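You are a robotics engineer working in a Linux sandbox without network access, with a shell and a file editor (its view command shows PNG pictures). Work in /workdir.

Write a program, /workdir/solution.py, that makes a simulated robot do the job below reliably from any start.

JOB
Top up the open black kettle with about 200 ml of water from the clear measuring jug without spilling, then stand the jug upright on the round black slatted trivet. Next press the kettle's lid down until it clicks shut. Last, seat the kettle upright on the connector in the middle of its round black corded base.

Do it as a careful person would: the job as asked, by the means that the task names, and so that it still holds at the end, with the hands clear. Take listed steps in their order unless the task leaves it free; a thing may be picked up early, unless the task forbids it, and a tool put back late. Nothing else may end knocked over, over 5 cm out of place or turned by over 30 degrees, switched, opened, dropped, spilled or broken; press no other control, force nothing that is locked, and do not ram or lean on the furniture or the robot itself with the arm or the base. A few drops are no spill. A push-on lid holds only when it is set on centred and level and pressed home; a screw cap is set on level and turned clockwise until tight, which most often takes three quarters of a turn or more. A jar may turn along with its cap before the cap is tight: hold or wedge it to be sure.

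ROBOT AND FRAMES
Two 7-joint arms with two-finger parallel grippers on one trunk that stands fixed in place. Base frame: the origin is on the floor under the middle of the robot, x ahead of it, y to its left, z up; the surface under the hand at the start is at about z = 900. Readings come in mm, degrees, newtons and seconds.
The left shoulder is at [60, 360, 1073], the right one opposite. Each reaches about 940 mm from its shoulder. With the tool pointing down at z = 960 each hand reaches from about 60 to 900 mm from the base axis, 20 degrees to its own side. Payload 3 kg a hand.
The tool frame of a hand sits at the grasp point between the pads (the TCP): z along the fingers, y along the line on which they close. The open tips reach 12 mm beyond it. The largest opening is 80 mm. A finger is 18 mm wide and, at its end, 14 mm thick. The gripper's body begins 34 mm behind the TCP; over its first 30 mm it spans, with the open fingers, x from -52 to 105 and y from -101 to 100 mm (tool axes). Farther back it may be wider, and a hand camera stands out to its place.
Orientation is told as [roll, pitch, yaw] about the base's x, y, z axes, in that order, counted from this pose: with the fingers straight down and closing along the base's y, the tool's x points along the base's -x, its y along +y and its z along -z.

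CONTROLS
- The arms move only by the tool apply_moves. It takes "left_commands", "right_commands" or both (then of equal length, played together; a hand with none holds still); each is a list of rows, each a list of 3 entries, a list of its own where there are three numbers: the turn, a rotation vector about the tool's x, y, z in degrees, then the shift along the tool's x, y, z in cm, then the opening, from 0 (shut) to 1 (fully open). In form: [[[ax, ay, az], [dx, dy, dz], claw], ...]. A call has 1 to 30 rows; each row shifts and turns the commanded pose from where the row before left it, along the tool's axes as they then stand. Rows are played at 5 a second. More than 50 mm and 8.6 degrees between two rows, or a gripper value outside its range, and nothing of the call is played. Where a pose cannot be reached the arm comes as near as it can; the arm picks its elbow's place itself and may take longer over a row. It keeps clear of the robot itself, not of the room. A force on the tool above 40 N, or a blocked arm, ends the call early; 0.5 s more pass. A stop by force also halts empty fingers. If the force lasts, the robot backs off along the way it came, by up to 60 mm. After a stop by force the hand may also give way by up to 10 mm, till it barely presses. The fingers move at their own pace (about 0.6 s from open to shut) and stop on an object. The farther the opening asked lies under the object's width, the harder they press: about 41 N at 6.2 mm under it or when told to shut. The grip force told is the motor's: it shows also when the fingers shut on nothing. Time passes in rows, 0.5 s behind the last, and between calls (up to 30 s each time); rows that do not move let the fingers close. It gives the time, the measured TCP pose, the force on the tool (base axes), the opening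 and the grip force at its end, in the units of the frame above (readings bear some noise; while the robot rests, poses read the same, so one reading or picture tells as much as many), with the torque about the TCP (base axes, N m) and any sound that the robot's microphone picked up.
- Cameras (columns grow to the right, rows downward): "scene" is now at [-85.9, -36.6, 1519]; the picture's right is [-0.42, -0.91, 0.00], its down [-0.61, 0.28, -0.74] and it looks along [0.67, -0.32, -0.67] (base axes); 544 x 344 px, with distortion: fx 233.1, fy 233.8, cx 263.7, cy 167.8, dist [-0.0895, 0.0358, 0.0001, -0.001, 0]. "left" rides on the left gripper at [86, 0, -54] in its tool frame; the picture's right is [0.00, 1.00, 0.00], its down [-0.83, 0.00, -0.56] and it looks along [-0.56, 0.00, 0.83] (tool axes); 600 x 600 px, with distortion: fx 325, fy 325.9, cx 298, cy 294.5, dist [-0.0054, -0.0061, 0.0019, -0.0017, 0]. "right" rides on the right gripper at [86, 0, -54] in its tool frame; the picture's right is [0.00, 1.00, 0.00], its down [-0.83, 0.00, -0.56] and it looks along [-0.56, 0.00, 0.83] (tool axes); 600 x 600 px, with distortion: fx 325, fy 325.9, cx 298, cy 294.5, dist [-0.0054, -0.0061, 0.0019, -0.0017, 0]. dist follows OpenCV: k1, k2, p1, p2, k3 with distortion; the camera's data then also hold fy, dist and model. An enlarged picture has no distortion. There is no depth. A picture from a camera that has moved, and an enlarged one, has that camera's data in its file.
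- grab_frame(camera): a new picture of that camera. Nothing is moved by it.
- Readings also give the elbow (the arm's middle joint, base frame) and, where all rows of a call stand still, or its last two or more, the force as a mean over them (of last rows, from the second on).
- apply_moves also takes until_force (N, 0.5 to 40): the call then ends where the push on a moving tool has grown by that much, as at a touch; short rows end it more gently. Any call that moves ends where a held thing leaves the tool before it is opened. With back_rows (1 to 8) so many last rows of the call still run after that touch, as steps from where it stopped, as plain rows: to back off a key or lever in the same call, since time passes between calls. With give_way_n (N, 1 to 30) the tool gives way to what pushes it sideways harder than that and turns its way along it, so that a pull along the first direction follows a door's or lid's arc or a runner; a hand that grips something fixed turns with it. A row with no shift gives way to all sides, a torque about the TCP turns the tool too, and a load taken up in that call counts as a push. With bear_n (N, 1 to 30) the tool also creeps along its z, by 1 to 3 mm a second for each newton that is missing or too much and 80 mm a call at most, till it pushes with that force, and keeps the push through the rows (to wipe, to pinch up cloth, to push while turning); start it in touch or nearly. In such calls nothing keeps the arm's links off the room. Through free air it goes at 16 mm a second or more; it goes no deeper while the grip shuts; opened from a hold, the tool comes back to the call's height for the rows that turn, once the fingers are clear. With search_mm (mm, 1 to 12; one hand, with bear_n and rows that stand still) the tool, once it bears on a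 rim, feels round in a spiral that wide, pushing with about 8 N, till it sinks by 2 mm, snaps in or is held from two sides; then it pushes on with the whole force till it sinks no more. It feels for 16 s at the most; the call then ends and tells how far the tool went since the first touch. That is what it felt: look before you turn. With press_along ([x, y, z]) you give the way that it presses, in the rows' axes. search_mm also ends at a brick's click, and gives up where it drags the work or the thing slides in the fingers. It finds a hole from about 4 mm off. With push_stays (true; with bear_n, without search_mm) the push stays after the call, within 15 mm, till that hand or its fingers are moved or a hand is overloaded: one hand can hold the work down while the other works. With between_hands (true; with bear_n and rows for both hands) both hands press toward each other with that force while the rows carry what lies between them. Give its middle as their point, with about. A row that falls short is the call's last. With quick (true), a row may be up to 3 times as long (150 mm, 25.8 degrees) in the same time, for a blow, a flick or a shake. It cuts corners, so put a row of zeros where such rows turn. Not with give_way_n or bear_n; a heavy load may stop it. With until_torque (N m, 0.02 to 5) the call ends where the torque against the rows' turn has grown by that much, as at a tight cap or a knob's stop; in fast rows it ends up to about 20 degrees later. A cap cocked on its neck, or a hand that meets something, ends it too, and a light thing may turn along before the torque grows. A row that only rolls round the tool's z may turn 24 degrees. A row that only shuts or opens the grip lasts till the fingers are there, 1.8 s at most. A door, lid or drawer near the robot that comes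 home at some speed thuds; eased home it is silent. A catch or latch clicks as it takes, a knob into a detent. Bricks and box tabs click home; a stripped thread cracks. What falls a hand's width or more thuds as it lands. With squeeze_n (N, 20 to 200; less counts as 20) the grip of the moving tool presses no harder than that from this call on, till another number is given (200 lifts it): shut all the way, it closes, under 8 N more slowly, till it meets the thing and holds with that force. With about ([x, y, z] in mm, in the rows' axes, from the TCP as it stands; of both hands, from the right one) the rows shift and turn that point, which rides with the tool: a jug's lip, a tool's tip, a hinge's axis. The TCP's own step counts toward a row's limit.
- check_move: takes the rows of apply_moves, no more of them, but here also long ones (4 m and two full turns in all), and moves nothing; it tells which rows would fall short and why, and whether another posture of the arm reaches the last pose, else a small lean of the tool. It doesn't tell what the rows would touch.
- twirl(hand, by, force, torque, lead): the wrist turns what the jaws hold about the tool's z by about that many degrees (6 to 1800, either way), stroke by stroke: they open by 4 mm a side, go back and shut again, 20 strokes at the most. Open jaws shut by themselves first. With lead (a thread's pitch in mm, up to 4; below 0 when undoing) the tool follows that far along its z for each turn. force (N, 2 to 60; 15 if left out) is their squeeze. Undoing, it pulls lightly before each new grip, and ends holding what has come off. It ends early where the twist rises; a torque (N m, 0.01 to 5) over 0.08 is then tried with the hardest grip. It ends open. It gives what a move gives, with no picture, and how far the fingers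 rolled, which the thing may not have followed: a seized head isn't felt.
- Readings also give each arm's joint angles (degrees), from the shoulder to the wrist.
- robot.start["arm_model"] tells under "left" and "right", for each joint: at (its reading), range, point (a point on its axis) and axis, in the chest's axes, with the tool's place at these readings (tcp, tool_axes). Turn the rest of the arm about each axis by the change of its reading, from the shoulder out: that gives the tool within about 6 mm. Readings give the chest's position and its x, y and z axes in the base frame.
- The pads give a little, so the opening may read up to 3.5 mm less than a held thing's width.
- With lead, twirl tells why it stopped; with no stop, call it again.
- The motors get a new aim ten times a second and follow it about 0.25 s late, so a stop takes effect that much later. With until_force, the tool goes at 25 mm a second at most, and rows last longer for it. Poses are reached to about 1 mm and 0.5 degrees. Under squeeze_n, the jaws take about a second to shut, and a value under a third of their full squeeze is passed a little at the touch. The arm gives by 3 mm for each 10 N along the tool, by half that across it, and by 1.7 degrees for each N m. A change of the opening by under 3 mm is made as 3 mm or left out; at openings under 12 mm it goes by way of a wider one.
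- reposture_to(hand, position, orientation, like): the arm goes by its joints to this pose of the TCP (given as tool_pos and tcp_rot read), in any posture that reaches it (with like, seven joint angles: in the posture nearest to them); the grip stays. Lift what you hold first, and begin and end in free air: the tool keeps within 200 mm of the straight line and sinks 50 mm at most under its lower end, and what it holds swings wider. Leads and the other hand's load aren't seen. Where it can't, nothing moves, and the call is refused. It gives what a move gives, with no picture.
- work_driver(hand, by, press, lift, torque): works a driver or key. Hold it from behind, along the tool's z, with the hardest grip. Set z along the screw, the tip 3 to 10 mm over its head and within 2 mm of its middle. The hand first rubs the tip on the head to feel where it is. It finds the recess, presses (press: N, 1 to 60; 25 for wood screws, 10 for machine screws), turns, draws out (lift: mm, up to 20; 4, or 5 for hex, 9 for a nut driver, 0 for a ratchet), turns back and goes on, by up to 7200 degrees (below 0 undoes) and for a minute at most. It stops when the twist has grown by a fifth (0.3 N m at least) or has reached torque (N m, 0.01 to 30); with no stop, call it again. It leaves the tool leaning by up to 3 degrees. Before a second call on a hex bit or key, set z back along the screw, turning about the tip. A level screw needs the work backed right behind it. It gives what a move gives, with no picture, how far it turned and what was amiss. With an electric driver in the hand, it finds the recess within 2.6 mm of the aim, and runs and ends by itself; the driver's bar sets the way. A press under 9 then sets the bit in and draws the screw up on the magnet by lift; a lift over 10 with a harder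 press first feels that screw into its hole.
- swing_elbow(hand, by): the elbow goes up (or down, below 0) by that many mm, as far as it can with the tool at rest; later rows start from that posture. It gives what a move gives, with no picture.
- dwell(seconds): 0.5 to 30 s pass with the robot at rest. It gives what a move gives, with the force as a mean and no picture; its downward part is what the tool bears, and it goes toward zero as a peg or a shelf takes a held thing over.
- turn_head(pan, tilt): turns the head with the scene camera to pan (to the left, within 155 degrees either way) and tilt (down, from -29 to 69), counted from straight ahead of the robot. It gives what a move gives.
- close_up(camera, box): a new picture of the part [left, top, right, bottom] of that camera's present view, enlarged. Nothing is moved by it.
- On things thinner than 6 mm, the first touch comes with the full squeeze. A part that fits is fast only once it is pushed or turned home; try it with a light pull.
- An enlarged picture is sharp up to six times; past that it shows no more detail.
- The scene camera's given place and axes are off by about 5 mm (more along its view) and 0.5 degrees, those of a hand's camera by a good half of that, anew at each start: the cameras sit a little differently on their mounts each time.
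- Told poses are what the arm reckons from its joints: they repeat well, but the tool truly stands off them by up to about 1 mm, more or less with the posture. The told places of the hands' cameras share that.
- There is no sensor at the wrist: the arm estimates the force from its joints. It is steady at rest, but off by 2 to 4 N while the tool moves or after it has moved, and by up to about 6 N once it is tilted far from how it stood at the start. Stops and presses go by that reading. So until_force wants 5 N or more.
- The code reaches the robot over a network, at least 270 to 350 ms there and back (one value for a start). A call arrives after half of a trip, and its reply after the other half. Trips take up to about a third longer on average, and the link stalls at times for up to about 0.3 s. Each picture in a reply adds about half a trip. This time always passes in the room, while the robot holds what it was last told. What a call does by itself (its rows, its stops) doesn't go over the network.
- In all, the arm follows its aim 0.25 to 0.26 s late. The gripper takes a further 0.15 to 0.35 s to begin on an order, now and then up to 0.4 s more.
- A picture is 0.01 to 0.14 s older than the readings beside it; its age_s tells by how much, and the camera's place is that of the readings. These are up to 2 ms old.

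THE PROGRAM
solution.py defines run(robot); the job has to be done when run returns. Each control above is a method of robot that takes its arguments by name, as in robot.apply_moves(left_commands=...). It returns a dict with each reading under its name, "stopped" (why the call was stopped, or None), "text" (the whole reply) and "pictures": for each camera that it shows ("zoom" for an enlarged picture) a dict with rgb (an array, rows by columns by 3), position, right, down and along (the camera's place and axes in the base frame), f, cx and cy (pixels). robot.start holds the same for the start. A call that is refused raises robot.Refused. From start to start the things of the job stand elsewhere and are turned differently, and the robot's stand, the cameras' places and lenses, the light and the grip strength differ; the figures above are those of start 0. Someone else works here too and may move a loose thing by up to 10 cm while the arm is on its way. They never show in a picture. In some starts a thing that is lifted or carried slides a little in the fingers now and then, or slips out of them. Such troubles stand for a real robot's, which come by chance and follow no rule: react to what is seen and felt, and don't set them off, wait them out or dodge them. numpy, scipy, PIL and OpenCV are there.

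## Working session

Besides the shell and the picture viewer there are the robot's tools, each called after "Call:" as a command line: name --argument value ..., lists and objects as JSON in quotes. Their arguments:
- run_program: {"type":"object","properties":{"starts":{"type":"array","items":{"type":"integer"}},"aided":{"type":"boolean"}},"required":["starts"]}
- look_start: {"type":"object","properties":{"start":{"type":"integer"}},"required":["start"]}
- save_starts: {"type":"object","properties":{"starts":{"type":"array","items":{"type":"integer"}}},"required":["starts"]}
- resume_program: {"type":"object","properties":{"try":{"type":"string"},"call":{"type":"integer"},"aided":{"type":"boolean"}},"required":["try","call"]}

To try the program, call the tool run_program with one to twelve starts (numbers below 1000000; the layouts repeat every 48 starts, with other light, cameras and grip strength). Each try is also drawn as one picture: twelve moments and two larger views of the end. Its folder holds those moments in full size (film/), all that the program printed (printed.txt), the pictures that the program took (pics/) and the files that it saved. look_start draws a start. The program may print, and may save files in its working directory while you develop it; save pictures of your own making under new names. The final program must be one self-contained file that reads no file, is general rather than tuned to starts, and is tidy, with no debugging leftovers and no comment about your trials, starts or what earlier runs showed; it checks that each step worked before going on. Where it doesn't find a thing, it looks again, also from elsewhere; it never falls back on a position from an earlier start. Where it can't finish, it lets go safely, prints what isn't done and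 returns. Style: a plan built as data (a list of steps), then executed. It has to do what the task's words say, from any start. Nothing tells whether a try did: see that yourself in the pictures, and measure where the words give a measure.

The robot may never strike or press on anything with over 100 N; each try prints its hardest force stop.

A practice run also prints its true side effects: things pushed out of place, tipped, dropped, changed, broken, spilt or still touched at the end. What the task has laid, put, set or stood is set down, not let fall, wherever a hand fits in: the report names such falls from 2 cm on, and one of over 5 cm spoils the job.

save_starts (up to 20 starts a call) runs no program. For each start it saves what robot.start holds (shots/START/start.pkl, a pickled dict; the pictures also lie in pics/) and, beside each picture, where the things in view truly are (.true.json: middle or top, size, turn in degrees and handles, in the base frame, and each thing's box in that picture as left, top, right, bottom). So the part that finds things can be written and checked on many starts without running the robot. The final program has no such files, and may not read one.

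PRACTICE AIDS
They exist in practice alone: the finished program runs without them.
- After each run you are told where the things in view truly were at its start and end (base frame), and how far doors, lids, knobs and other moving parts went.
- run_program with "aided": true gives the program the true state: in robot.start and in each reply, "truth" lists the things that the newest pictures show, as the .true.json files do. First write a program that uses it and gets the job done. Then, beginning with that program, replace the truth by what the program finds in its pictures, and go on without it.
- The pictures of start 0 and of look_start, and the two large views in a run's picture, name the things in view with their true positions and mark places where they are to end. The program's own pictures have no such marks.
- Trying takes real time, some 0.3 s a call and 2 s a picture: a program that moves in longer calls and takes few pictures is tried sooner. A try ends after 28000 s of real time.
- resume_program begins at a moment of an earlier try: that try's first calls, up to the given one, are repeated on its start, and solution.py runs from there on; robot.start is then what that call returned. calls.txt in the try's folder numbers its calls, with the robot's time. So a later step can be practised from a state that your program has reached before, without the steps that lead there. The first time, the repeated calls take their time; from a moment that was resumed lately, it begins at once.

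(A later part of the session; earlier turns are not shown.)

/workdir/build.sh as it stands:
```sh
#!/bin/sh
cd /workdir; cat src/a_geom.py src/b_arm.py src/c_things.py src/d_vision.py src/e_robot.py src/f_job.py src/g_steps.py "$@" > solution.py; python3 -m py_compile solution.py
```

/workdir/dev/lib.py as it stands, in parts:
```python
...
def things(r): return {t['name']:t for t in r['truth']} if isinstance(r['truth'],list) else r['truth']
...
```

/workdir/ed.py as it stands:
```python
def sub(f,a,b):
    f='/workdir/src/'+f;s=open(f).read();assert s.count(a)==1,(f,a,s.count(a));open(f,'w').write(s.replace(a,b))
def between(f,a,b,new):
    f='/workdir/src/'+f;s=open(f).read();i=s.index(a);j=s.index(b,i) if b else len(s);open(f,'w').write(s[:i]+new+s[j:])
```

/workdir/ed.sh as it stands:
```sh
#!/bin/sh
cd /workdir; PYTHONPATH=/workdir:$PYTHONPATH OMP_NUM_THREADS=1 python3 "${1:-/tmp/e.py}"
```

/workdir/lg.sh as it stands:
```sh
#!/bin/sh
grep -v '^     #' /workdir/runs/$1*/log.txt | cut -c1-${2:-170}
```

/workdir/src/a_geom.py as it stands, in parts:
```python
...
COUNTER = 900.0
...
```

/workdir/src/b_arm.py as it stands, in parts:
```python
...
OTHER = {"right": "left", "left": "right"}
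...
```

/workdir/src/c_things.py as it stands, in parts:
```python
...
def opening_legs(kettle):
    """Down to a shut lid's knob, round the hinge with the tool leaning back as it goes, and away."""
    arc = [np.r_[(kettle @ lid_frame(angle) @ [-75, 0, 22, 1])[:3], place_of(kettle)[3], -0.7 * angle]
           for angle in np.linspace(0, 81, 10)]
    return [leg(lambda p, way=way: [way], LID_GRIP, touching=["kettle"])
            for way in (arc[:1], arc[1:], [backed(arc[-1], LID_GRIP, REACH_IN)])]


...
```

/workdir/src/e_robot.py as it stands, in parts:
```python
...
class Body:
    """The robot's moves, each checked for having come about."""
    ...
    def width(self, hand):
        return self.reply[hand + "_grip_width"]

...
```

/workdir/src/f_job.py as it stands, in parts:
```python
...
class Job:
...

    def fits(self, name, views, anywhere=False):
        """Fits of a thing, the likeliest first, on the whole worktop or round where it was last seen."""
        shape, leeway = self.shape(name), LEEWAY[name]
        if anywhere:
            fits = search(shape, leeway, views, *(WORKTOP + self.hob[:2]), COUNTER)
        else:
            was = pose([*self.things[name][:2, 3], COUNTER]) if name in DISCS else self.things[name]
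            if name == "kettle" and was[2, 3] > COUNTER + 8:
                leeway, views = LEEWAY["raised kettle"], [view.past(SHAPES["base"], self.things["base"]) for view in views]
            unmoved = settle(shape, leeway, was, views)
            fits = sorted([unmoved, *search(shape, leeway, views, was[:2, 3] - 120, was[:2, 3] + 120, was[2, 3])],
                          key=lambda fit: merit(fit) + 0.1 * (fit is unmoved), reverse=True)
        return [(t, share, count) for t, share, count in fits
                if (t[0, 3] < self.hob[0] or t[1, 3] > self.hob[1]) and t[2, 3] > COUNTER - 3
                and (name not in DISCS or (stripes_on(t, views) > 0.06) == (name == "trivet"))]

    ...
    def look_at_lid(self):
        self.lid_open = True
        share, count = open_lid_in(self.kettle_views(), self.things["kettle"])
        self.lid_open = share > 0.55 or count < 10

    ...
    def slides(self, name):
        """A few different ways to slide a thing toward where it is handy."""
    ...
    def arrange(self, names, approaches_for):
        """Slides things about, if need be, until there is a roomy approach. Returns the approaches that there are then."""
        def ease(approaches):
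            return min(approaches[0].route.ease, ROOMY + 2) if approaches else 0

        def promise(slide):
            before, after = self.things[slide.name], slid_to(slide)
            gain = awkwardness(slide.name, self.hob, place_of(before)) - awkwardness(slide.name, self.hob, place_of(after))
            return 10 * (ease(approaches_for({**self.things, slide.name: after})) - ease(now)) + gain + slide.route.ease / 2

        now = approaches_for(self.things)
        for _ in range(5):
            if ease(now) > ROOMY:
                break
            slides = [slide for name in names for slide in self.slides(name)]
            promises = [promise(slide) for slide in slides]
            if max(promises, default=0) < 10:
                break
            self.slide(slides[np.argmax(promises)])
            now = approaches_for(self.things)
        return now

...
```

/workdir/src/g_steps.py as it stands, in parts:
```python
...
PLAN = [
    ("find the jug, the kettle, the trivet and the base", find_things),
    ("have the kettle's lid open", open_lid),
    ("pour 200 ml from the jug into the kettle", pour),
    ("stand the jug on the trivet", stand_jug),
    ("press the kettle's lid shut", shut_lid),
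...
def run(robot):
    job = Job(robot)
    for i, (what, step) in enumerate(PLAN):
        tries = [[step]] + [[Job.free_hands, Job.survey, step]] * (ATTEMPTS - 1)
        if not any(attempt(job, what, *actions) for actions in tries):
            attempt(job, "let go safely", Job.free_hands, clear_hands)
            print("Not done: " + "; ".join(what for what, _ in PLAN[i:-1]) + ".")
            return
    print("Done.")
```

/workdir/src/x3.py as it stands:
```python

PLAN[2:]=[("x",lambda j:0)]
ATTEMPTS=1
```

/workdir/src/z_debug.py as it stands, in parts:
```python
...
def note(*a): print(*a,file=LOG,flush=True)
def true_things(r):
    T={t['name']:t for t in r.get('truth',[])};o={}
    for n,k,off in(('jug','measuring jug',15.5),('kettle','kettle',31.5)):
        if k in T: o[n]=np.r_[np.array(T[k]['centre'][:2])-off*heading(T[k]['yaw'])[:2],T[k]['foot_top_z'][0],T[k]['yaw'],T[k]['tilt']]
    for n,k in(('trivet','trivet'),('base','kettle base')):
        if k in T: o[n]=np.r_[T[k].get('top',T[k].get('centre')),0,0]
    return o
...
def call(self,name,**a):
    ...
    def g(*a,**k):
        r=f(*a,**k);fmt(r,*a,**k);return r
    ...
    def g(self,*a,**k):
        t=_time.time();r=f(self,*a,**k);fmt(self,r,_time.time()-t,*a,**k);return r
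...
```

```bash
cd /workdir && ./lg.sh 037; cat runs/037_start33/calls.txt | cut -c1-200 | tail -28
```

```text
== find the jug, the kettle, the trivet and the base t 0.0 call 0
  search hob [ 450.9 -352.5    0. ] 0.59 218 | [ 450.9 -449.1    0. ] 0.44 170 err 
  search hob [ 450.8 -352.4    0. ] 0.76 122 | [451.5 -52.9  -0. ] 0.40 307 err 
  search open kettle [251.  230.5 -60.3] 0.74 274 | [232.7 219.5 -49.3] 0.51 278 err [-0.3 -0.8 -0.3]
  search jug [ 239.2 -113.9   62.5] 0.74 88 | [ 459.1 -141.8  -76.8] 0.67 66 err [-0.3 -0.4  1.5]
  search trivet [ 494.  -132.5    0. ] 0.99 135 | [839.3 290.4  -0. ] 0.84 92 err [-0.  -1.5  0. ]
  search base [ 492.5 -133.5  902.7    6. ] 0.95 136 | [846.8 290.  900.9   0.7] 0.87 93 err [-353.5 -426.5    0.2]
  lid open 0.12 8
  watch right kettle [ 407.  151. 1212.] 31.4s
  watch left kettle [ 320.  391. 1211.] 8.2s
  search open kettle [251.3 230.4 -60. ] 0.49 530 | [251.6 230.5  99.8] 0.31 539 err [ 0.1 -0.8 -0. ]
  confirmed kettle [251.3 230.5 900.  -60.    0. ] true [251.2 231.3 900.  -60.    0. ]
  lid open 0.20 186
== have the kettle's lid open t 37.6 call 13
  watch right kettle [ 480.  147. 1095.] 10.6s
  search shut kettle [249.3 230.6 -59.2] 0.68 564 | [248.9 230.7 -19.4] 0.52 489 err [-1.9 -0.6  0.8]
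  confirmed kettle [249.3 230.6 900.  -59.1   0. ] true [251.2 231.3 900.  -60.    0. ]
  let go  F [1.5, 3.5, -4.5] call 27
   ! apply_moves None ['heard: click']
  watch right kettle [ 632.  -92. 1232.] 3.0s
  watch left kettle [ 282.   49. 1202.] 2.8s
  search open kettle [250.9 222.7 -58.7] 0.64 407 | [250.8 222.6 116.2] 0.47 409 err [-4.3 -0.6  1.3]
  confirmed kettle [250.9 222.7 900.  -58.8   0. ] true [255.2 223.3 900.  -60.    0. ]
  lid open 0.11 115
TROUBLE the lid does not stay open call 33
end t 105.1
11 37.6 s reposture_to
12 38.0 s grab_frame
13 38.5 s grab_frame
14 44.0 s reposture_to
15 47.1 s reposture_to
16 49.0 s reposture_to
17 50.9 s reposture_to
18 52.8 s reposture_to
19 56.2 s reposture_to
20 58.5 s reposture_to
21 58.8 s grab_frame
22 59.2 s grab_frame
23 64.5 s apply_moves
24 66.3 s apply_moves
25 72.0 s apply_moves
26 77.6 s apply_moves
27 83.2 s apply_moves
28 85.3 s apply_moves
29 87.1 s apply_moves
30 89.1 s reposture_to
31 90.8 s reposture_to
32 91.2 s grab_frame
33 91.6 s grab_frame
34 95.5 s reposture_to
35 98.5 s reposture_to
36 100.6 s reposture_to
37 102.9 s reposture_to
38 105.1 s reposture_to
```

View /workdir/runs/037_start33/film.png

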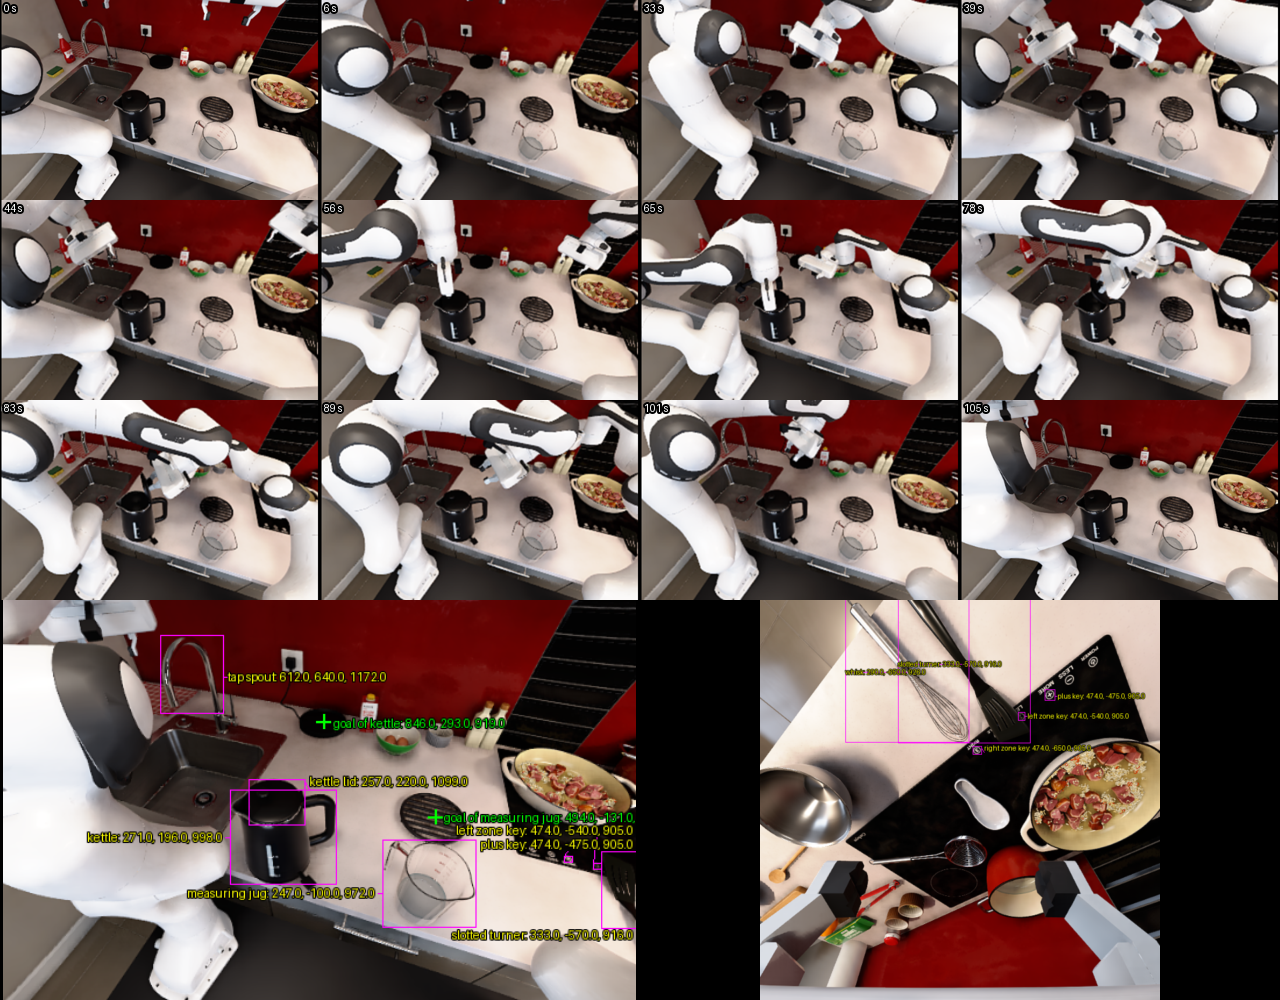

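```bash
cd /workdir && cat > /tmp/e.py <<'E'
from ed import *
sub('c_things.py','''-0.7 * angle]
           for angle in np.linspace(0, 81, 10)]''','''-0.8 * angle]
           for angle in np.linspace(0, 92, 10)]''')
E
./ed.sh; cat > src/x4.py <<'E'
_f=Body.follow
def f(self,hand,grip,places,speed=25.0,**o):
    if o.get('until_force')!=12: return _f(self,hand,grip,places,speed,**o)
    for p in places:
        r=_f(self,hand,grip,[p],speed,**o);g=self.call('grab_frame',camera=OTHER[hand])
        T={t['name']:t for t in g['truth']}
        note('arc',p,r,self.reply[hand+'_ft_force'],self.reply[hand+'_ft_torque'],self.width(hand),{k:v for k,v in T.get('kettle lid',{}).items() if k not in('box','name','size')},true_things(g).get('kettle'))
        if r: return r
    return False
Body.follow=f
E
./build.sh src/x3.py src/z_debug.py src/x4.py
```

```text
(no output)
```

Call:
run_program --starts '[33]' --aided true

```text
start 33: the program ran to its end; ended at 120 s after 56 calls; force stops 0; side effects: none; picture: runs/038_start33/film.png
truly, at the start (base frame, mm): measuring jug middle [247.0, -100.0, 972.0], turned 61.0 degrees; kettle middle [267.0, 204.0, 998.0], turned -60.0 degrees; trivet top [494.0, -131.0, 918.0], turned -91.0 degrees; kettle lid middle [253.0, 229.0, 1099.0], turned to -0.0 degrees (shut 0.0, open 82.0); kettle base top [846.0, 293.0, 917.0], turned 46.0 degrees; tap spout middle [612.0, 640.0, 1172.0], turned to 0.0 degrees (shut 0.0, open 60.0)
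truly, at the end (base frame, mm): measuring jug middle [247.0, -100.0, 972.0], turned 61.0 degrees; kettle middle [270.0, 195.0, 998.0], turned -60.0 degrees; trivet top [494.0, -131.0, 918.0], turned -91.0 degrees; kettle lid middle [281.0, 176.0, 1156.0], turned to 82.0 degrees (shut 0.0, open 82.0); kettle base top [846.0, 293.0, 917.0], turned 46.0 degrees; kettle switch middle [199.0, 126.0, 922.0], turned to 0.0 degrees (shut 0.0, open 14.0); trivet middle [494.0, -131.0, 909.0], turned -91.0 degrees; egg dish middle [785.0, 10.0, 934.0], turned -90.0 degrees; salt pot middle [890.0, -135.0, 923.0], turned -90.0 degrees; oil bottle middle [915.0, -258.0, 976.0], turned -90.0 degrees; single cream carton middle [880.0, 130.0, 966.0], turned -78.0 degrees
truly, parts that move: kettle lid turns from 0 (shut) to 82 (open) degrees: -0 at the start, -0 to 82 on the way, 82 at the end; tap spout turns from 0 (shut) to 60 (open) degrees: 0 at the start, 0 to 0 on the way, 0 at the end; kettle switch turns from 0 (shut) to 14 (open) degrees: 0 at the start, 0 to 0 on the way, 0 at the end; hob power key slides from 0 (shut) to 2 (open) mm: -0 at the start, -0 to -0 on the way, -0 at the end; minus key slides from 0 (shut) to 2 (open) mm: -0 at the start, -0 to -0 on the way, -0 at the end; plus key slides from 0 (shut) to 2 (open) mm: -0 at the start, -0 to -0 on the way, -0 at the end; left zone key slides from 0 (shut) to 2 (open) mm: -0 at the start, -0 to -0 on the way, -0 at the end; top drawer unit drawer slides from 0 (shut) to 635 (open) mm: 0 at the start, 0 to 0 on the way, 0 at the end
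Done.
```

```bash
cd /workdir && ./lg.sh 038 330 | tail -22
```

```text
== have the kettle's lid open t 31.1 call 13
  watch right kettle [ 539.   40. 1167.] 10.5s
  search shut kettle [249.1 230.7 -59.3] 0.68 443 | [248.4 230.9 -23. ] 0.54 408 err [-2.2 -0.6  0.7]
  confirmed kettle [249.3 230.6 900.  -59.3   0. ] true [251.2 231.3 900.  -60.    0. ]
arc [ 245.7  236.5 1133.   -59.3   -8.2] False [4.2, -0.3, 0.2] [0.05, 0.19, -0.03] 23.0 {'centre': [252.0, 227.0, 1109.0], 'handles': [[245.0, 237.0, 1135.0]], 'moves': 'turns', 'axis': [0.86, 0.51, 0.0], 'pivot': [280.0, 177.0, 1099.0], 'now': 10.2, 'shut_open': [0.0, 82.0]} [248.8 231.  900.  -59.    0. ]
arc [ 249.5  230.2 1144.8  -59.3  -16.4] False [0.2, 1.0, 0.4] [0.05, 0.12, -0.01] 23.0 {'centre': [253.0, 225.0, 1119.0], 'handles': [[249.0, 230.0, 1147.0]], 'moves': 'turns', 'axis': [0.86, 0.51, 0.0], 'pivot': [281.0, 178.0, 1099.0], 'now': 20.5, 'shut_open': [0.0, 82.0]} [248.8 231.  900.  -59.    0. ]
arc [ 254.2  222.2 1155.2  -59.3  -24.5] False [1.0, 1.4, 0.0] [0.07, 0.25, -0.12] 23.0 {'centre': [256.0, 220.0, 1129.0], 'handles': [[254.0, 221.0, 1158.0]], 'moves': 'turns', 'axis': [0.86, 0.51, 0.0], 'pivot': [281.0, 178.0, 1099.0], 'now': 31.5, 'shut_open': [0.0, 82.0]} [248.8 230.  900.  -59.    0. ]
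arc [ 259.8  212.8 1163.7  -59.3  -32.7] False [1.0, 2.7, -1.4] [-0.2, 0.26, 0.2] 23.0 {'centre': [259.0, 215.0, 1138.0], 'handles': [[261.0, 211.0, 1166.0]], 'moves': 'turns', 'axis': [0.86, 0.51, 0.0], 'pivot': [281.0, 178.0, 1099.0], 'now': 42.3, 'shut_open': [0.0, 82.0]} [248.8 231.  900.  -59.    0. ]
arc [ 266.1  202.2 1170.2  -59.3  -40.9] False [0.8, 2.2, -3.2] [-0.07, 0.31, 0.05] 23.0 {'centre': [263.0, 208.0, 1145.0], 'handles': [[267.0, 201.0, 1172.0]], 'moves': 'turns', 'axis': [0.86, 0.51, 0.0], 'pivot': [281.0, 178.0, 1099.0], 'now': 52.6, 'shut_open': [0.0, 82.0]} [248.8 231.  900.  -59.    0. ]
arc [ 272.9  190.7 1174.4  -59.3  -49.1] False [0.9, 3.0, -5.0] [0.11, 0.5, 0.22] 23.0 {'centre': [267.0, 201.0, 1150.0], 'handles': [[273.0, 190.0, 1175.0]], 'moves': 'turns', 'axis': [0.86, 0.51, 0.0], 'pivot': [280.0, 177.0, 1099.0], 'now': 61.9, 'shut_open': [0.0, 82.0]} [248.8 230.  900.  -59.    0. ]
arc [ 279.9  178.8 1176.1  -59.3  -57.2] False [-1.5, 3.0, -9.2] [0.06, 0.46, 0.14] 23.0 {'centre': [273.0, 192.0, 1154.0], 'handles': [[282.0, 177.0, 1177.0]], 'moves': 'turns', 'axis': [0.86, 0.51, 0.0], 'pivot': [283.0, 175.0, 1099.0], 'now': 71.0, 'shut_open': [0.0, 82.0]} [251.8 228.  900.  -59.    0. ]
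arc [ 287.   166.9 1175.4  -59.3  -65.4] False [0.3, 2.5, -8.1] [-0.12, 0.4, 0.33] 23.0 {'centre': [279.0, 182.0, 1156.0], 'handles': [[288.0, 164.0, 1177.0]], 'moves': 'turns', 'axis': [0.86, 0.51, 0.0], 'pivot': [284.0, 172.0, 1099.0], 'now': 78.9, 'shut_open': [0.0, 82.0]} [252.8 224.  900.  -59.    0. ]
arc [ 293.9  155.2 1172.2  -59.3  -73.6] False [0.0, 4.7, 3.7] [-0.14, 0.43, 0.3] 23.0 {'centre': [284.0, 172.0, 1157.0], 'handles': [[294.0, 153.0, 1176.0]], 'moves': 'turns', 'axis': [0.86, 0.51, 0.0], 'pivot': [287.0, 166.0, 1099.0], 'now': 82.0, 'shut_open': [0.0, 82.0]} [255.2 220.3 898.  -60.    1. ]
  let go  F [0.0, 4.7, 3.7] call 42
   ! refused reposture_to posture_to was refused: it found no way there; nothing moved right [-28.1 -38.4  12.1 108.9  44.9 131.1  14.5] -> [-19.3 -73.2  10.3 117.6  60.  129.1   3. ] [  98.1 -110.9 1418. ] other [ 79.5  12.4 -30.8  97.  -13.6 143.7 -19.9]
  watch right kettle [ 632.  -90. 1231.] 33.6s
  watch left kettle [ 342.   72. 1202.] 2.5s
  search open kettle [252.4 220.2 -59.2] 0.72 353 | [251.9 220.5 149.9] 0.40 336 err [-1.9 -2.1  0.8]
  confirmed kettle [251.8 221.7 900.  -59.4   0. ] true [254.2 222.3 900.  -60.    0. ]
  lid open 0.61 104
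== x t 118.7 call 55
end t 118.7
```

```bash
cd /workdir && for f in runs/029*/log.txt runs/03[03]*/log.txt; do echo -n "$(dirname $f | cut -d_ -f2) "; grep 'took' $f | awk '{printf "%s:%s/%s ", $2,$3,$4}'; echo; done; ./lg.sh 033_start128 200 | head -70
```

```text
start49 kettle:23.8/43.8 jug:22.0/43.9 kettle:24.6/42.6 
start54 jug:21.8/40.4 kettle:23.9/41.8 kettle:24.7/41.2 
start60 jug:21.8/36.5 jug:21.8/36.0 kettle:23.9/36.0 kettle:24.7/36.2 
start68 kettle:23.8/27.7 jug:21.8/28.1 kettle:24.9/28.1 
start87 kettle:23.9/32.8 jug:21.8/32.8 kettle:27.6/32.8 kettle:23.9/33.1 
start92 kettle:23.9/26.1 jug:22.0/26.1 jug:21.9/26.7 kettle:24.9/26.2 
start110 jug:21.8/37.6 jug:21.8/38.4 kettle:24.6/38.0 
start111 kettle:24.9/28.5 jug:22.0/28.9 kettle:24.9/29.3 
start112 jug:22.0/19.2 kettle:27.3/20.1 
start114 jug:21.9/28.9 kettle:23.9/28.8 kettle:29.4/29.5 
start117 jug:21.8/38.0 kettle:23.8/37.9 kettle:32.0/33.8 
start118 jug:21.9/42.2 kettle:23.8/42.1 kettle:24.4/42.1 
start119 jug:22.0/34.2 kettle:24.8/34.1 
start121 jug:22.0/23.5 kettle:26.7/23.0 
start123 jug:21.9/41.4 kettle:24.6/41.1 
start124 jug:22.0/42.3 kettle:24.7/43.3 
start126 jug:21.8/33.9 kettle:24.0/34.4 kettle:24.7/33.3 
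start127 jug:21.8/28.6 kettle:25.0/29.6 
start128 jug:21.6/21.2 kettle:24.0/21.3 jug:21.9/21.0 
start131 jug:21.8/33.6 kettle:24.7/34.1 
start132 jug:21.8/44.0 jug:21.8/44.2 kettle:24.4/44.1 kettle:23.8/44.1 
start134 jug:21.8/35.8 kettle:24.7/35.3 
start137 jug:21.8/38.4 jug:21.8/38.1 kettle:24.8/38.1 
start138 jug:21.8/37.4 kettle:24.8/38.4 
start139 jug:21.8/34.1 kettle:24.6/34.1 
start141 jug:21.8/43.1 kettle:24.8/42.1 
start142 jug:21.8/44.2 jug:21.8/43.9 kettle:24.7/44.4 
start143 jug:21.8/42.0 jug:21.8/41.9 kettle:24.8/42.2 
start165 jug:21.9/39.9 kettle:23.9/40.1 kettle:24.8/40.6 
start169 jug:21.9/27.2 kettle:25.0/26.9 
== find the jug, the kettle, the trivet and the base t 0.0 call 0
  search hob [ 450.9 -349.5    0. ] 0.75 214 | [ 554.6 -349.2    0. ] 0.53 193 err 
  search open kettle [259.9  84.6  15.9] 0.85 315 | [255.6 107.4   5.1] 0.47 309 err 
  search jug [ 317.8 -199.9  -10.5] 0.94 133 | [ 506.6 -201.2  140. ] 0.40 119 err 
  search trivet [ 584.4 -181.8   -0. ] 1.00 136 | [649.2 229.2   0. ] 0.83 123 err 
  search base [655.1 234.9 901.5   0.8] 1.00 124 | [655.1 234.9 901.5   0.8] 1.00 124 err 
== pour 200 ml from the jug into the kettle t 3.5 call 4
  arranged ['jug', 'kettle'] 3.3s ('jug', 'right', [77.0, 0.0, 129.0], [-0.3, 0.0, -1.0], 'ease 8.7 cost 3.7', [558.0, -156.0, 965.0, 136.0, 0.0])
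  search jug [ 317.5 -200.3  -11.8] 0.94 192 | [285.7 -86.3 136.1] 0.40 58 err 
  confirmed jug [ 317.5 -200.3  900.   -10.5   -0. ] true None
  water 279 0.40 in 170..600
  took jug 21.6 21.2 F [0.1, -1.0, -4.9]
  in_hand jug [ 352.5 -207.1  909.8  -10.4   11.5] roll 0.1 0.96 moved [  9.3   0.  -17.3   0.  -11.5  -0. ] true None
  watch left kettle [ 336.  284. 1165.] 20.7s
   still open kettle 0.82 328 by 2.0
  stays kettle True [259.9  84.6  15.9] true None
   ! apply_moves stopped in row 11 (right hand): the held thing left the tool; the commanded pose is now the measured one ['heard: thud']
TROUBLE the right hand was stopped: stopped in row 11 (right hand): the held thing left the tool; the commanded pose is now the measured one call 16
  let go [ 353.7 -207.1 1047.   -10.4   11.6] F [0.1, -0.2, -2.2] call 16
  search open kettle [259.8  84.7  15.9] 0.85 312 | [259.6  84.4  64.7] 0.49 274 err 
  search jug [ 437.6 -296.1   68.1] 0.13 93 | [ 360.9 -237.    71.5] 0.12 114 err 
  search jug [ 386.2 -351.4  -29.7] 0.89 70 | [ 592.2 -494.   160.3] 0.77 30 err 
  search trivet [ 584.3 -181.6    0. ] 1.00 136 | [ 549.3 -274.5   -0. ] 0.32 140 err 
  search base [654.5 234.9 902.3   0.8] 1.00 124 | [657.9 242.8 904.9   6.3] 0.79 118 err 
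== pour 200 ml from the jug into the kettle t 67.7 call 23
   ! posture off [  -0.8   -4.1   22.7  105.3   21.7  109.6 -102.2] [ 9.6  0.2 -9.  -0.  -0.6 -0.3  0.6]
   ! posture off [  -7.4   -1.8   27.5  115.8   25.9  103.6 -146.9] [ 16.    0.3 -15.8  -0.1  -0.3  -0.1   0.3]
  watch right kettle [ 340.  -41. 1233.] 16.3s
  search open kettle [260.8  83.9  16.5] 0.75 679 | [ 262.    84.4 -172.5] 0.41 690 err 
  confirmed kettle [260.8  83.9 900.   16.5  -0. ] true None
  took kettle 24.0 21.3 F [-0.3, -1.7, -7.0]
  advanced [459.9  50.5 902.5  96.3  -0. ] [   3.  -26.   11.  151.   62.   56. -108.] w 24.0
  let go [459.7  50.5 902.6  96.2  -0.2] F [-3.7, -0.6, 0.7] call 37
  watch left kettle [ 479.  164. 1254.] 12.5s
  search open kettle [452.   52.5  92.9] 0.79 305 | [ 429.5   29.7 -175.4] 0.51 247 err 
  slid ('kettle', 'left', [115.0, 0.0, 168.0], [-0.7, 0.0, -0.7], 'ease 15.9 cost 2.1', [456.0, 92.0, 942.0, 96.0, 0.0]) to [460.   50.  900.   95.8   0. ] is [452.   52.5 900.   92.9   0. ]
  arranged ['jug', 'kettle'] 509.1s ('jug', 'right', [77.0, 0.0, 129.0], [-0.3, 0.0, -1.0], 'ease 8.7 cost 2.4', [586.0, -219.0, 965.0, -87.0, 0.0])
  search jug [ 385.4 -351.6  -28.1] 0.91 193 | [ 308.1 -440.7 -162.9] 0.30 76 err 
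  confirmed jug [ 385.4 -351.6  900.   -29.2   -0. ] true None
  took jug 21.9 21.0 F [0.5, -0.9, -3.6]
  in_hand jug [ 418.6 -369.2  911.2  -29.3   13. ] roll 0.2 0.85 moved [  6.6  -0.  -15.   -0.  -13.    0. ] true None
  watch left kettle [ 517.  244. 1180.] 27.5s
   still open kettle 0.88 349 by 0.6
  stays kettle True [452.   52.5  92.9] true None
  advanced [ 294.5  -17.7 1103.7 -162.    19.9] [  40.  -33.   14.  123.    4.   83. -146.] w 21.6
   still open kettle 0.87 350 by 0.5
  stays kettle True [452.   52.5  92.9] true None
  in_hand jug [ 232.1  -37.9 1102.  -161.9   44.8] roll -0.2 0.79 moved [  7.3  -0.  -18.5   0.  -37.9   0. ] true None
  in_hand jug [ 285.7  -23.  1103.7 -161.8   44.3] roll -0.0 0.68 moved [  7.1  -0.  -19.4   0.  -38.4   0. ] true None
  in_hand jug [ 296.9  -18.1 1102.3 -162.1   45.2] roll -0.1 0.72 moved [  7.1  -0.  -19.5   0.  -33.5   0. ] true None
   ! apply_moves stopped in row 14 (right hand): the held thing left the tool; the commanded pose is now the measured one ['heard: thud']
TROUBLE the right hand was stopped: stopped in row 14 (right hand): the held thing left the tool; the commanded pose is now the measured one call 62
  let go [ 281.8  -23.4 1133.5 -161.2   66.8] F [-1.2, -0.1, -1.6] call 62
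   ! apply_moves None ['heard: thud']
  search open kettle [448.5  52.   91.6] 0.91 271 | [448.7  52.9 -91.4] 0.50 335 err 
  search jug [ 493.1 -390.9    8. ] 0.28 61 | [ 360.1 -448.4   32.1] 0.22 73 err 
  search jug [ 522.3 -116.1  -15.4] 0.42 117 | [ 510.  -212.3  -28.2] 0.40 118 err 
  search trivet [ 584.5 -181.6   -0. ] 1.00 135 | [ 546.6 -275.6   -0. ] 0.33 140 err 
  search base [654.9 234.8 902.6   0.4] 0.90 126 | [662.3 236.3 900.9   5.5] 0.81 124 err 
  search jug [ 495.7 -395.3  -12.2] 0.24 63 | [ 267.9 -421.4   40. ] 0.21 85 err 
  search jug [ 524.9 -181.4  -16. ] 0.59 61 | [ 614.1 -458.1   23.3] 0.46 56 err 
  search jug [ 500.8 -235.5   99.5] 0.70 57 | [ 477.  -452.3    0.6] 0.23 64 err 
== pour 200 ml from the jug into the kettle t 248.1 call 83
  arranged ['jug', 'kettle'] 11.0s ('jug', 'right', [77.0, 0.0, 129.0], [-0.6, 0.0, -0.8], 'ease 2.8 cost 1.8', [534.0, -183.0, 950.0, 182.0, 0.0])
  search jug [ 524.2 -314.5  -56.2] 0.30 76 | [ 586.2 -229.9   -9.8] 0.20 113 err 
TROUBLE the jug is not where it was call 90
  search open kettle [448.5  51.6  91.7] 0.91 272 | [447.7  51.4 111.9] 0.59 279 err 
  search jug [ 509.6 -213.1  -28.6] 0.38 119 | [ 518.7 -115.5 -131.2] 0.37 118 err 
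  search jug [ 624.1 -412.8    2.5] 0.65 37 | [ 657.4 -397.6  -24.1] 0.53 51 err 
  search trivet [ 584.6 -182.1   -0. ] 1.00 136 | [ 587.4 -137.4    0. ] 0.33 135 err 
```

```bash
cd /workdir && for s in 029_start92 029_start68 030_start112 030_start121 033_start169 030_start127 033_start131 033_start141; do echo "## $s"; grep -E "took jug|in_hand jug|arranged \['jug|water" runs/$s/log.txt | cut -c1-135 | head -9; done; echo; ls runs/034_start128; cat runs/034_start128/log.txt | cut -c1-200 | head -40; cat runs/034_start128/printed.txt | head -40; cat src/x2.py
```

```text
## 029_start92
  took jug 22.0 26.1 F [1.3, -0.2, -3.8]
  arranged ['jug', 'kettle'] 369.2s ('jug', 'right', [77.0, 0.0, 129.0], [-0.6, 0.0, -0.8], 'ease 18.5 cost 1.7', [576.0, -187.0, 950.0
  water 279 0.36 in 170..600
  took jug 21.9 26.7 F [0.1, -0.9, -5.0]
  in_hand jug [ 393.7 -289.7  929.2  -28.5    7.7] roll 0.0 0.90 moved [ 0.  -0.  -1.1 -0.  -7.6 -0. ] true [ 386.3 -283.7  918.   -28.
  in_hand jug [ 545.4  -42.2 1103.2  -24.5   22.7] roll 0.0 0.92 moved [  0.1   0.    0.1  -0.  -10.3  -0. ] true [ 519.   -28.4 1075. 
  in_hand jug [ 546.4  -43.9 1102.3  -24.6   43.8] roll -0.1 0.84 moved [  0.1  -0.   -0.3  -0.  -10.1  -0. ] true [ 497.   -19.4 1052.
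  in_hand jug [ 546.9  -43.2 1105.8  -24.9   49.6] roll 0.2 0.85 moved [ 0.5 -0.  -1.2 -0.  -9.5  0. ] true [ 492.   -16.4 1051.   -25.
  in_hand jug [ 550.1  -44.4 1145.5  -25.3   72.2] roll 0.3 0.76 moved [ 0.4 -0.  -0.7 -0.  -9.8  0. ] true [ 478.   -10.4 1077.   -25.
## 029_start68
  arranged ['jug', 'kettle'] 191.8s ('jug', 'right', [77.0, 0.0, 129.0], [-0.6, 0.0, -0.8], 'ease 18.3 cost 2.0', [599.0, -124.0, 950.0
  water 261 0.35 in 170..600
  took jug 21.8 28.1 F [1.5, 0.6, -3.7]
  in_hand jug [ 424.8 -351.8  935.3  -17.     3.9] roll 0.1 0.93 moved [-0.1  0.  -0.2  0.  -3.5  0. ] true [ 420.2 -350.5  930.   -17.
  in_hand jug [ 556.4  -33.6 1102.   -20.5   23.9] roll -0.2 0.93 moved [ 0.  -0.   0.4  0.  -7.4 -0. ] true [ 527.4  -22.7 1073.   -20
  in_hand jug [ 555.5  -32.2 1102.6  -20.9   43.9] roll 0.1 0.81 moved [ 0.2  0.  -0.   0.  -7.3  0. ] true [ 504.5  -12.4 1053.   -21.
  in_hand jug [ 555.8  -31.8 1106.2  -20.4   49.7] roll -0.1 0.82 moved [ 0.5  0.  -0.4  0.  -7.1  0. ] true [ 498.4  -10.7 1052.   -20
  in_hand jug [ 558.4  -33.  1150.   -21.3   73.9] roll 0.2 0.79 moved [ 0.7  0.  -0.4  0.  -7.1  0. ] true [ 482.5   -4.4 1081.   -21.
  in_hand jug [ 556.3  -31.6 1157.9  -19.    76.6] roll -0.2 0.80 moved [ 0.3  0.  -0.7  0.  -7.   0. ] true [ 478.3   -3.  1088.   -19
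## 030_start112
  arranged ['jug', 'kettle'] 2.9s ('jug', 'right', [77.0, 0.0, 129.0], [-0.6, 0.0, -0.8], 'ease 18.4 cost 1.6', [577.0, -282.0, 950.0, 
  water 265 0.30 in 170..600
  took jug 22.0 19.2 F [-0.2, -1.5, -4.9]
  in_hand jug [ 400.6 -409.5  924.4  -69.3   15.7] roll -0.2 0.83 moved [  2.3   0.   -0.2   0.  -15.8  -0. ] true None
  in_hand jug [ 450.3 -240.  1102.5  -60.    22.4] roll -0.0 0.83 moved [  2.5  -0.    0.3   0.  -18.2  -0. ] true None
  in_hand jug [ 452.9 -242.3 1102.1  -59.9   43.6] roll -0.1 0.70 moved [  3.    0.   -0.1  -0.  -18.2   0. ] true None
  in_hand jug [ 450.2 -241.  1105.9  -59.9   49.8] roll -0.2 0.73 moved [  2.5  -0.   -0.3   0.  -17.6  -0. ] true None
  in_hand jug [ 453.  -244.2 1150.2  -59.7   73.7] roll -0.1 0.84 moved [  2.6  -0.    0.3  -0.  -18.   -0. ] true None
  in_hand jug [ 452.2 -243.2 1157.3  -60.1   76.8] roll 0.0 0.83 moved [  2.4  -0.    0.3   0.  -18.1  -0. ] true None
## 030_start121
  arranged ['jug', 'kettle'] 4.2s ('jug', 'right', [77.0, 0.0, 129.0], [-0.6, 0.0, -0.8], 'ease 13.0 cost 2.7', [559.0, -225.0, 950.0, 
  water 256 0.32 in 170..600
  took jug 22.0 23.5 F [-0.3, 0.8, -3.3]
  in_hand jug [ 379.3 -365.5  922.1  -25.5   18.1] roll -0.2 0.78 moved [  1.2  -0.    0.4   0.  -18.1   0. ] true None
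  in_hand jug [ 531.3 -141.8 1100.9  -58.6   26.2] roll 0.2 0.92 moved [  1.9  -0.    0.6  -0.  -24.3  -0. ] true None
  in_hand jug [ 526.2 -134.2 1102.7  -58.6   43.6] roll -0.1 0.79 moved [  1.8   0.   -0.2   0.  -24.1   0. ] true None
  in_hand jug [ 526.9 -134.5 1105.6  -58.3   49.7] roll -0.2 0.75 moved [  2.1  -0.   -0.6  -0.  -23.6   0. ] true None
  in_hand jug [ 528.9 -136.8 1153.3  -58.5   75.1] roll -0.0 0.81 moved [  2.5  -0.    0.6   0.  -23.9   0. ] true None
  in_hand jug [ 526.9 -135.3 1160.4  -58.    77.7] roll -0.1 0.83 moved [  2.7  -0.    0.1   0.  -24.    0. ] true None
## 033_start169
  arranged ['jug', 'kettle'] 3.0s ('jug', 'right', [77.0, 0.0, 129.0], [-0.6, 0.0, -0.8], 'ease 13.4 cost 2.3', [562.0, -223.0, 950.0, 
  water 263 0.34 in 170..600
  took jug 21.9 27.2 F [-0.7, -0.3, -3.4]
  in_hand jug [ 371.7 -361.3  926.   -24.9   14.5] roll -0.2 0.85 moved [  0.5  -0.    1.5  -0.  -14.7   0. ] true None
  in_hand jug [ 522.9 -128.9 1102.1  -58.4   21.2] roll 0.0 0.84 moved [  0.6   0.    1.5  -0.  -16.1   0. ] true None
  in_hand jug [ 527.2 -133.8 1102.3  -58.7   43.5] roll 0.0 0.79 moved [  1.3  -0.    0.1  -0.  -15.2  -0. ] true None
  in_hand jug [ 526.7 -134.  1106.2  -58.4   50. ] roll -0.0 0.85 moved [  1.   -0.   -0.2  -0.  -15.   -0. ] true None
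  in_hand jug [ 528.4 -136.  1151.8  -58.2   74.7] roll 0.0 0.80 moved [  0.6  -0.    1.4   0.  -15.8  -0. ] true None
  in_hand jug [ 526.8 -135.2 1157.5  -58.3   76.8] roll -0.1 0.75 moved [  0.6  -0.    1.5  -0.  -15.9  -0. ] true None
## 030_start127
  arranged ['jug', 'kettle'] 2.8s ('jug', 'right', [77.0, 0.0, 129.0], [-0.6, 0.0, -0.8], 'ease 18.5 cost 2.2', [536.0, -308.0, 950.0, 
  water 248 0.27 in 170..600
  took jug 21.8 28.6 F [-2.5, 2.4, -3.4]
  in_hand jug [ 316.1 -450.6  931.   -10.     8.2] roll -0.2 0.91 moved [-0.3  0.   0.6  0.  -8.1  0. ] true None
  in_hand jug [ 473.8  -53.9 1103.5  -20.9   22.3] roll 0.3 0.88 moved [ -0.2  -0.    0.9  -0.  -10.3   0. ] true None
  in_hand jug [ 475.9  -54.6 1100.9  -21.    42.8] roll -0.0 0.94 moved [ 0.7 -0.  -0.3 -0.  -9.3  0. ] true None
  in_hand jug [ 477.5  -55.2 1106.8  -20.4   50.1] roll -0.3 0.91 moved [ 0.8 -0.  -0.4 -0.  -9.3 -0. ] true None
  in_hand jug [ 479.1  -55.9 1153.9  -20.3   75.2] roll -0.2 0.79 moved [ 1.2 -0.  -1.3 -0.  -8.9 -0. ] true None
  in_hand jug [ 476.9  -54.9 1162.6  -21.4   78.3] roll 0.1 0.75 moved [ 1.  -0.  -1.   0.  -8.8 -0. ] true None
## 033_start131
  arranged ['jug', 'kettle'] 3.8s ('jug', 'right', [77.0, 0.0, 129.0], [-0.6, 0.0, -0.8], 'ease 13.3 cost 2.4', [562.0, -274.0, 950.0, 
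  water 275 0.32 in 170..600
  took jug 21.8 33.6 F [-1.1, 2.7, -3.5]
  in_hand jug [ 364.3 -182.7  939.4   -4.2    0.9] roll -0.1 0.88 moved [ 0.1  0.   0.7 -0.  -1.  -0. ] true None
  in_hand jug [ 361.8  -85.5 1101.8 -151.1   21.9] roll -0.1 0.88 moved [ 0.5  0.  -0.1 -0.  -2.8  0. ] true None
  in_hand jug [ 358.   -88.  1103.4 -151.1   43.6] roll 0.1 0.80 moved [ 0.4  0.  -0.2 -0.  -3.   0. ] true None
  in_hand jug [ 357.   -86.8 1106.2 -151.1   49.8] roll -0.2 0.82 moved [ 0.6  0.  -0.2 -0.  -2.8 -0. ] true None
  in_hand jug [ 354.3  -89.6 1147.6 -152.    73.2] roll 0.2 0.87 moved [ 0.2 -0.   0.7 -0.  -3.4 -0. ] true None
  in_hand jug [ 357.2  -88.9 1153.8 -150.5   75.3] roll -0.1 0.88 moved [ 0.4  0.   0.9  0.  -3.4 -0. ] true None
## 033_start141
  arranged ['jug', 'kettle'] 1.7s ('jug', 'right', [77.0, 0.0, 129.0], [-0.3, 0.0, -1.0], 'ease 14.3 cost 3.8', [642.0, -160.0, 965.0, 
  water 271 0.37 in 170..600
  took jug 21.8 43.1 F [0.8, 1.9, -6.1]
  in_hand jug [ 293.3 -355.2  938.9   27.     0.8] roll -0.1 0.89 moved [ 0.3  0.  -0.4 -0.  -0.5 -0. ] true None
  in_hand jug [ 211.1  168.4 1102.7  162.8   24.2] roll 0.1 0.80 moved [ 0.2  0.   1.6 -0.  -4.7 -0. ] true None
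  in_hand jug [ 211.6  170.2 1103.8  163.    44. ] roll -0.1 0.82 moved [ 0.8 -0.   1.5  0.  -5.2  0. ] true None
  in_hand jug [ 213.   168.8 1105.   162.9   49.9] roll 0.0 0.83 moved [-0.3 -0.   1.3  0.  -4.7  0. ] true None
  in_hand jug [ 209.4  170.6 1147.   162.9   72.9] roll 0.0 0.84 moved [-0.7 -0.   1.5  0.  -4.8  0. ] true None
  in_hand jug [ 209.9  169.2 1156.5  160.8   76.2] roll 0.4 0.85 moved [-0.6 -0.   2.   0.  -5.3  0. ] true None

calls.txt
data.pkl
film
film.png
log.txt
pics
printed.txt
solution.py
== find the jug, the kettle, the trivet and the base t 0.0 call 0
  search hob [ 450.9 -349.4    0. ] 0.75 214 | [ 554.5 -349.2    0. ] 0.53 193 err 
     #0 call 4
  search open kettle [259.9  84.6  15.8] 0.86 315 | [255.7 106.8   5.3] 0.48 309 err [-0.8  1.3 -0.2]
     #1 call 4
  search jug [ 317.8 -199.9  -10.5] 0.95 133 | [ 624.9 -412.1  127. ] 0.49 53 err [1.1 1.2 0.5]
     #2 call 4
  search trivet [ 584.4 -181.8   -0. ] 1.00 136 | [649.2 229.2   0. ] 0.82 123 err [-0.6  1.2 -0. ]
     #3 call 4
  search base [655.  234.8 901.6   0.8] 1.00 124 | [655.1 234.9 901.5   0.8] 1.00 124 err [-2.  -0.2 -0. ]
     #4 call 4
== trial t 3.5 call 4
---- variant 77 129 35
  search jug [ 316.9 -200.1   -8.4] 0.82 182 | [290.2 -85.5 135.1] 0.25 72 err [0.1 0.9 2.6]
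     #5 call 9
  confirmed jug [ 316.9 -200.2  900.   -10.7   -0. ] true [ 316.8 -201.   900.   -11.     0. ]
  took jug 21.9 20.1 F [-0.1, -1.2, -5.9]
  in_hand jug [ 364.5 -209.6  922.1  -10.3   19.3] roll -0.1 0.82 moved [  1.6  -0.    0.8   0.  -19.2   0. ] true [ 339.7 -205.3  898.   -10.    19. ]
     #6 call 13
  in_hand jug [ 366.1 -209.1  956.8  -10.4   19.7] roll -0.0 0.79 moved [  2.2   0.    0.6  -0.  -19.6   0. ] true [ 340.8 -204.   932.   -11.    20. ]
     #7 call 16
  in_hand jug [ 366.1 -209.1  956.7  -10.4   19.6] roll -0.0 0.81 moved [  2.3   0.    0.4  -0.  -19.5   0. ] true [ 340.8 -204.   932.   -11.    20. ]
     #8 call 17
  in_hand jug [ 347.1 -205.6  910.7  -10.4   12.2] roll 0.1 0.79 moved [  3.7  -0.    0.3   0.  -32.    0. ] true [ 331.7 -203.3  894.   -10.    13. ]
     #9 call 19
   ! apply_moves stopped in row 12 (right hand): the force on the tool changed by as much as was asked; the commanded pose now lies on the row's line, as far along as the tool got []
  let go [ 315.1 -200.   900.3  -10.6   -0.4] F [3.0, -3.2, -2.9] call 21
  set down over 0.3
---- variant 77 129 15
  search jug [ 316.  -199.4  -12.3] 0.94 192 | [ 419.4 -141.6   59. ] 0.28 144 err [ 0.2 -0.3 -1.3]
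     #10 call 26
  confirmed jug [ 316.  -199.4  900.   -10.5   -0. ] true [ 315.8 -199.   900.   -11.     0. ]
  took jug 21.9 20.6 F [0.0, -0.4, -6.1]
  in_hand jug [ 358.2 -206.9  921.8  -10.9   17.4] roll 0.2 0.93 moved [  1.1  -0.   -0.6  -0.  -17.3  -0. ] true [ 336.8 -203.   899.   -11.    18. ]
     #11 call 30
  in_hand jug [ 363.6 -207.9  955.7  -10.9   19.6] roll 0.2 0.90 moved [  1.1   0.   -1.1  -0.  -19.5  -0. ] true [ 339.8 -203.   930.   -11.    20. ]
     #12 call 33
  in_hand jug [ 363.9 -207.9  955.7  -10.9   19.7] roll 0.2 0.90 moved [  1.    0.   -1.   -0.  -19.6   0. ] true [ 339.8 -203.   930.   -11.    20. ]
     #13 call 34
  in_hand jug [ 352.4 -205.2  912.4  -11.    14.4] roll 0.2 0.81 moved [  1.3  -0.   -1.    0.  -34.7   0. ] true [ 333.8 -202.   894.   -11.    14. ]
Done.


import pickle
np.set_printoptions(suppress=True,precision=1,linewidth=200)
def true_things(r):
    T={t['name']:t for t in r['truth']};o={}
    for n,k,off in(('jug','measuring jug',15.5),('kettle','kettle',31.5)):
        if k in T: o[n]=pose_at(np.r_[np.array(T[k]['centre'][:2])-off*heading(T[k]['yaw'])[:2],T[k]['foot_top_z'][0],T[k]['yaw'],0])
    for n,k in(('trivet','trivet'),('base','kettle base')):
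        if k in T: o[n]=pose(np.r_[T[k].get('top',T[k].get('centre'))[:2],900])
    return o
def run(robot):
    b=Body(robot);T=true_things(robot.start);out={'truth':robot.start['truth'],'start':robot.start['pictures']}
    def room(h): 
        a,t=arm_balls(OTHER[h],b.joints(OTHER[h]));return Room(h,room_posts(T,True),room_blocks(np.array({0:[504,-450,900],1:[554,-350,900]}[int(abs(T['jug'][1,3]+437)>5)])),np.vstack([a,balls_in(t,HAND_BALLS)]))
    def snap(k,c): out[k]=b.call('grab_frame',camera=c)['pictures'][c];out[k]['width']=b.width(c) if c!='scene' else 0;out[k]['tool']=b.tool(c) if c!='scene' else 0;out[k]['q']=(b.joints('left'),b.joints('right'));out[k]['hand']=c
    for h,n,z,d in(('right','jug',80,280),('left','kettle',150,380)):
        q0=b.joints(h)
        for slope,turns in((25,[-60]),(25,[60]),(35,[0]),(50,[120]),(50,[-120]),(55,[180]),(60,[0]),(88,range(0,360,45))):
            q=room(h).lookout(b.joints(h),n,T[n][:3,3]+z*UP,[d],[slope],turns)
            if q is None: print('none',n,slope,turns);continue
            t=b.reply['t']
            try: b.take_posture(room(h),q)
            except Trouble as e: print(e);continue
            snap((n,slope,turns[0]),h)
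        b.take_posture(room(h),q0)
    pickle.dump(out,open('data.pkl','wb'))
```

```bash
cd /workdir && cat > /tmp/e.py <<'E'
from ed import *
sub('c_things.py','np.linspace(0, 92, 10)','np.linspace(0, 90, 10)')
sub('f_job.py','share > 0.55 or count < 10','share > 0.42 or count < 10')
sub('f_job.py','''            if name == "kettle" and was[2, 3] > COUNTER + 8:''','''            if name == "kettle" and self.raised(name):''')
sub('f_job.py','''    def fits(self, name, views, anywhere=False):''','''    def raised(self, name):
        return self.things[name][2, 3] > COUNTER + 8

    def fits(self, name, views, anywhere=False):''')
sub('f_job.py','for name in names for slide in self.slides(name)]','for name in names if not self.raised(name) for slide in self.slides(name)]')
sub('g_steps.py','PLAN[i:-1]','PLAN[i:max(i + 1, len(PLAN) - 1)]')
E
./ed.sh; ./build.sh src/z_debug.py
```

```text
(no output)
```

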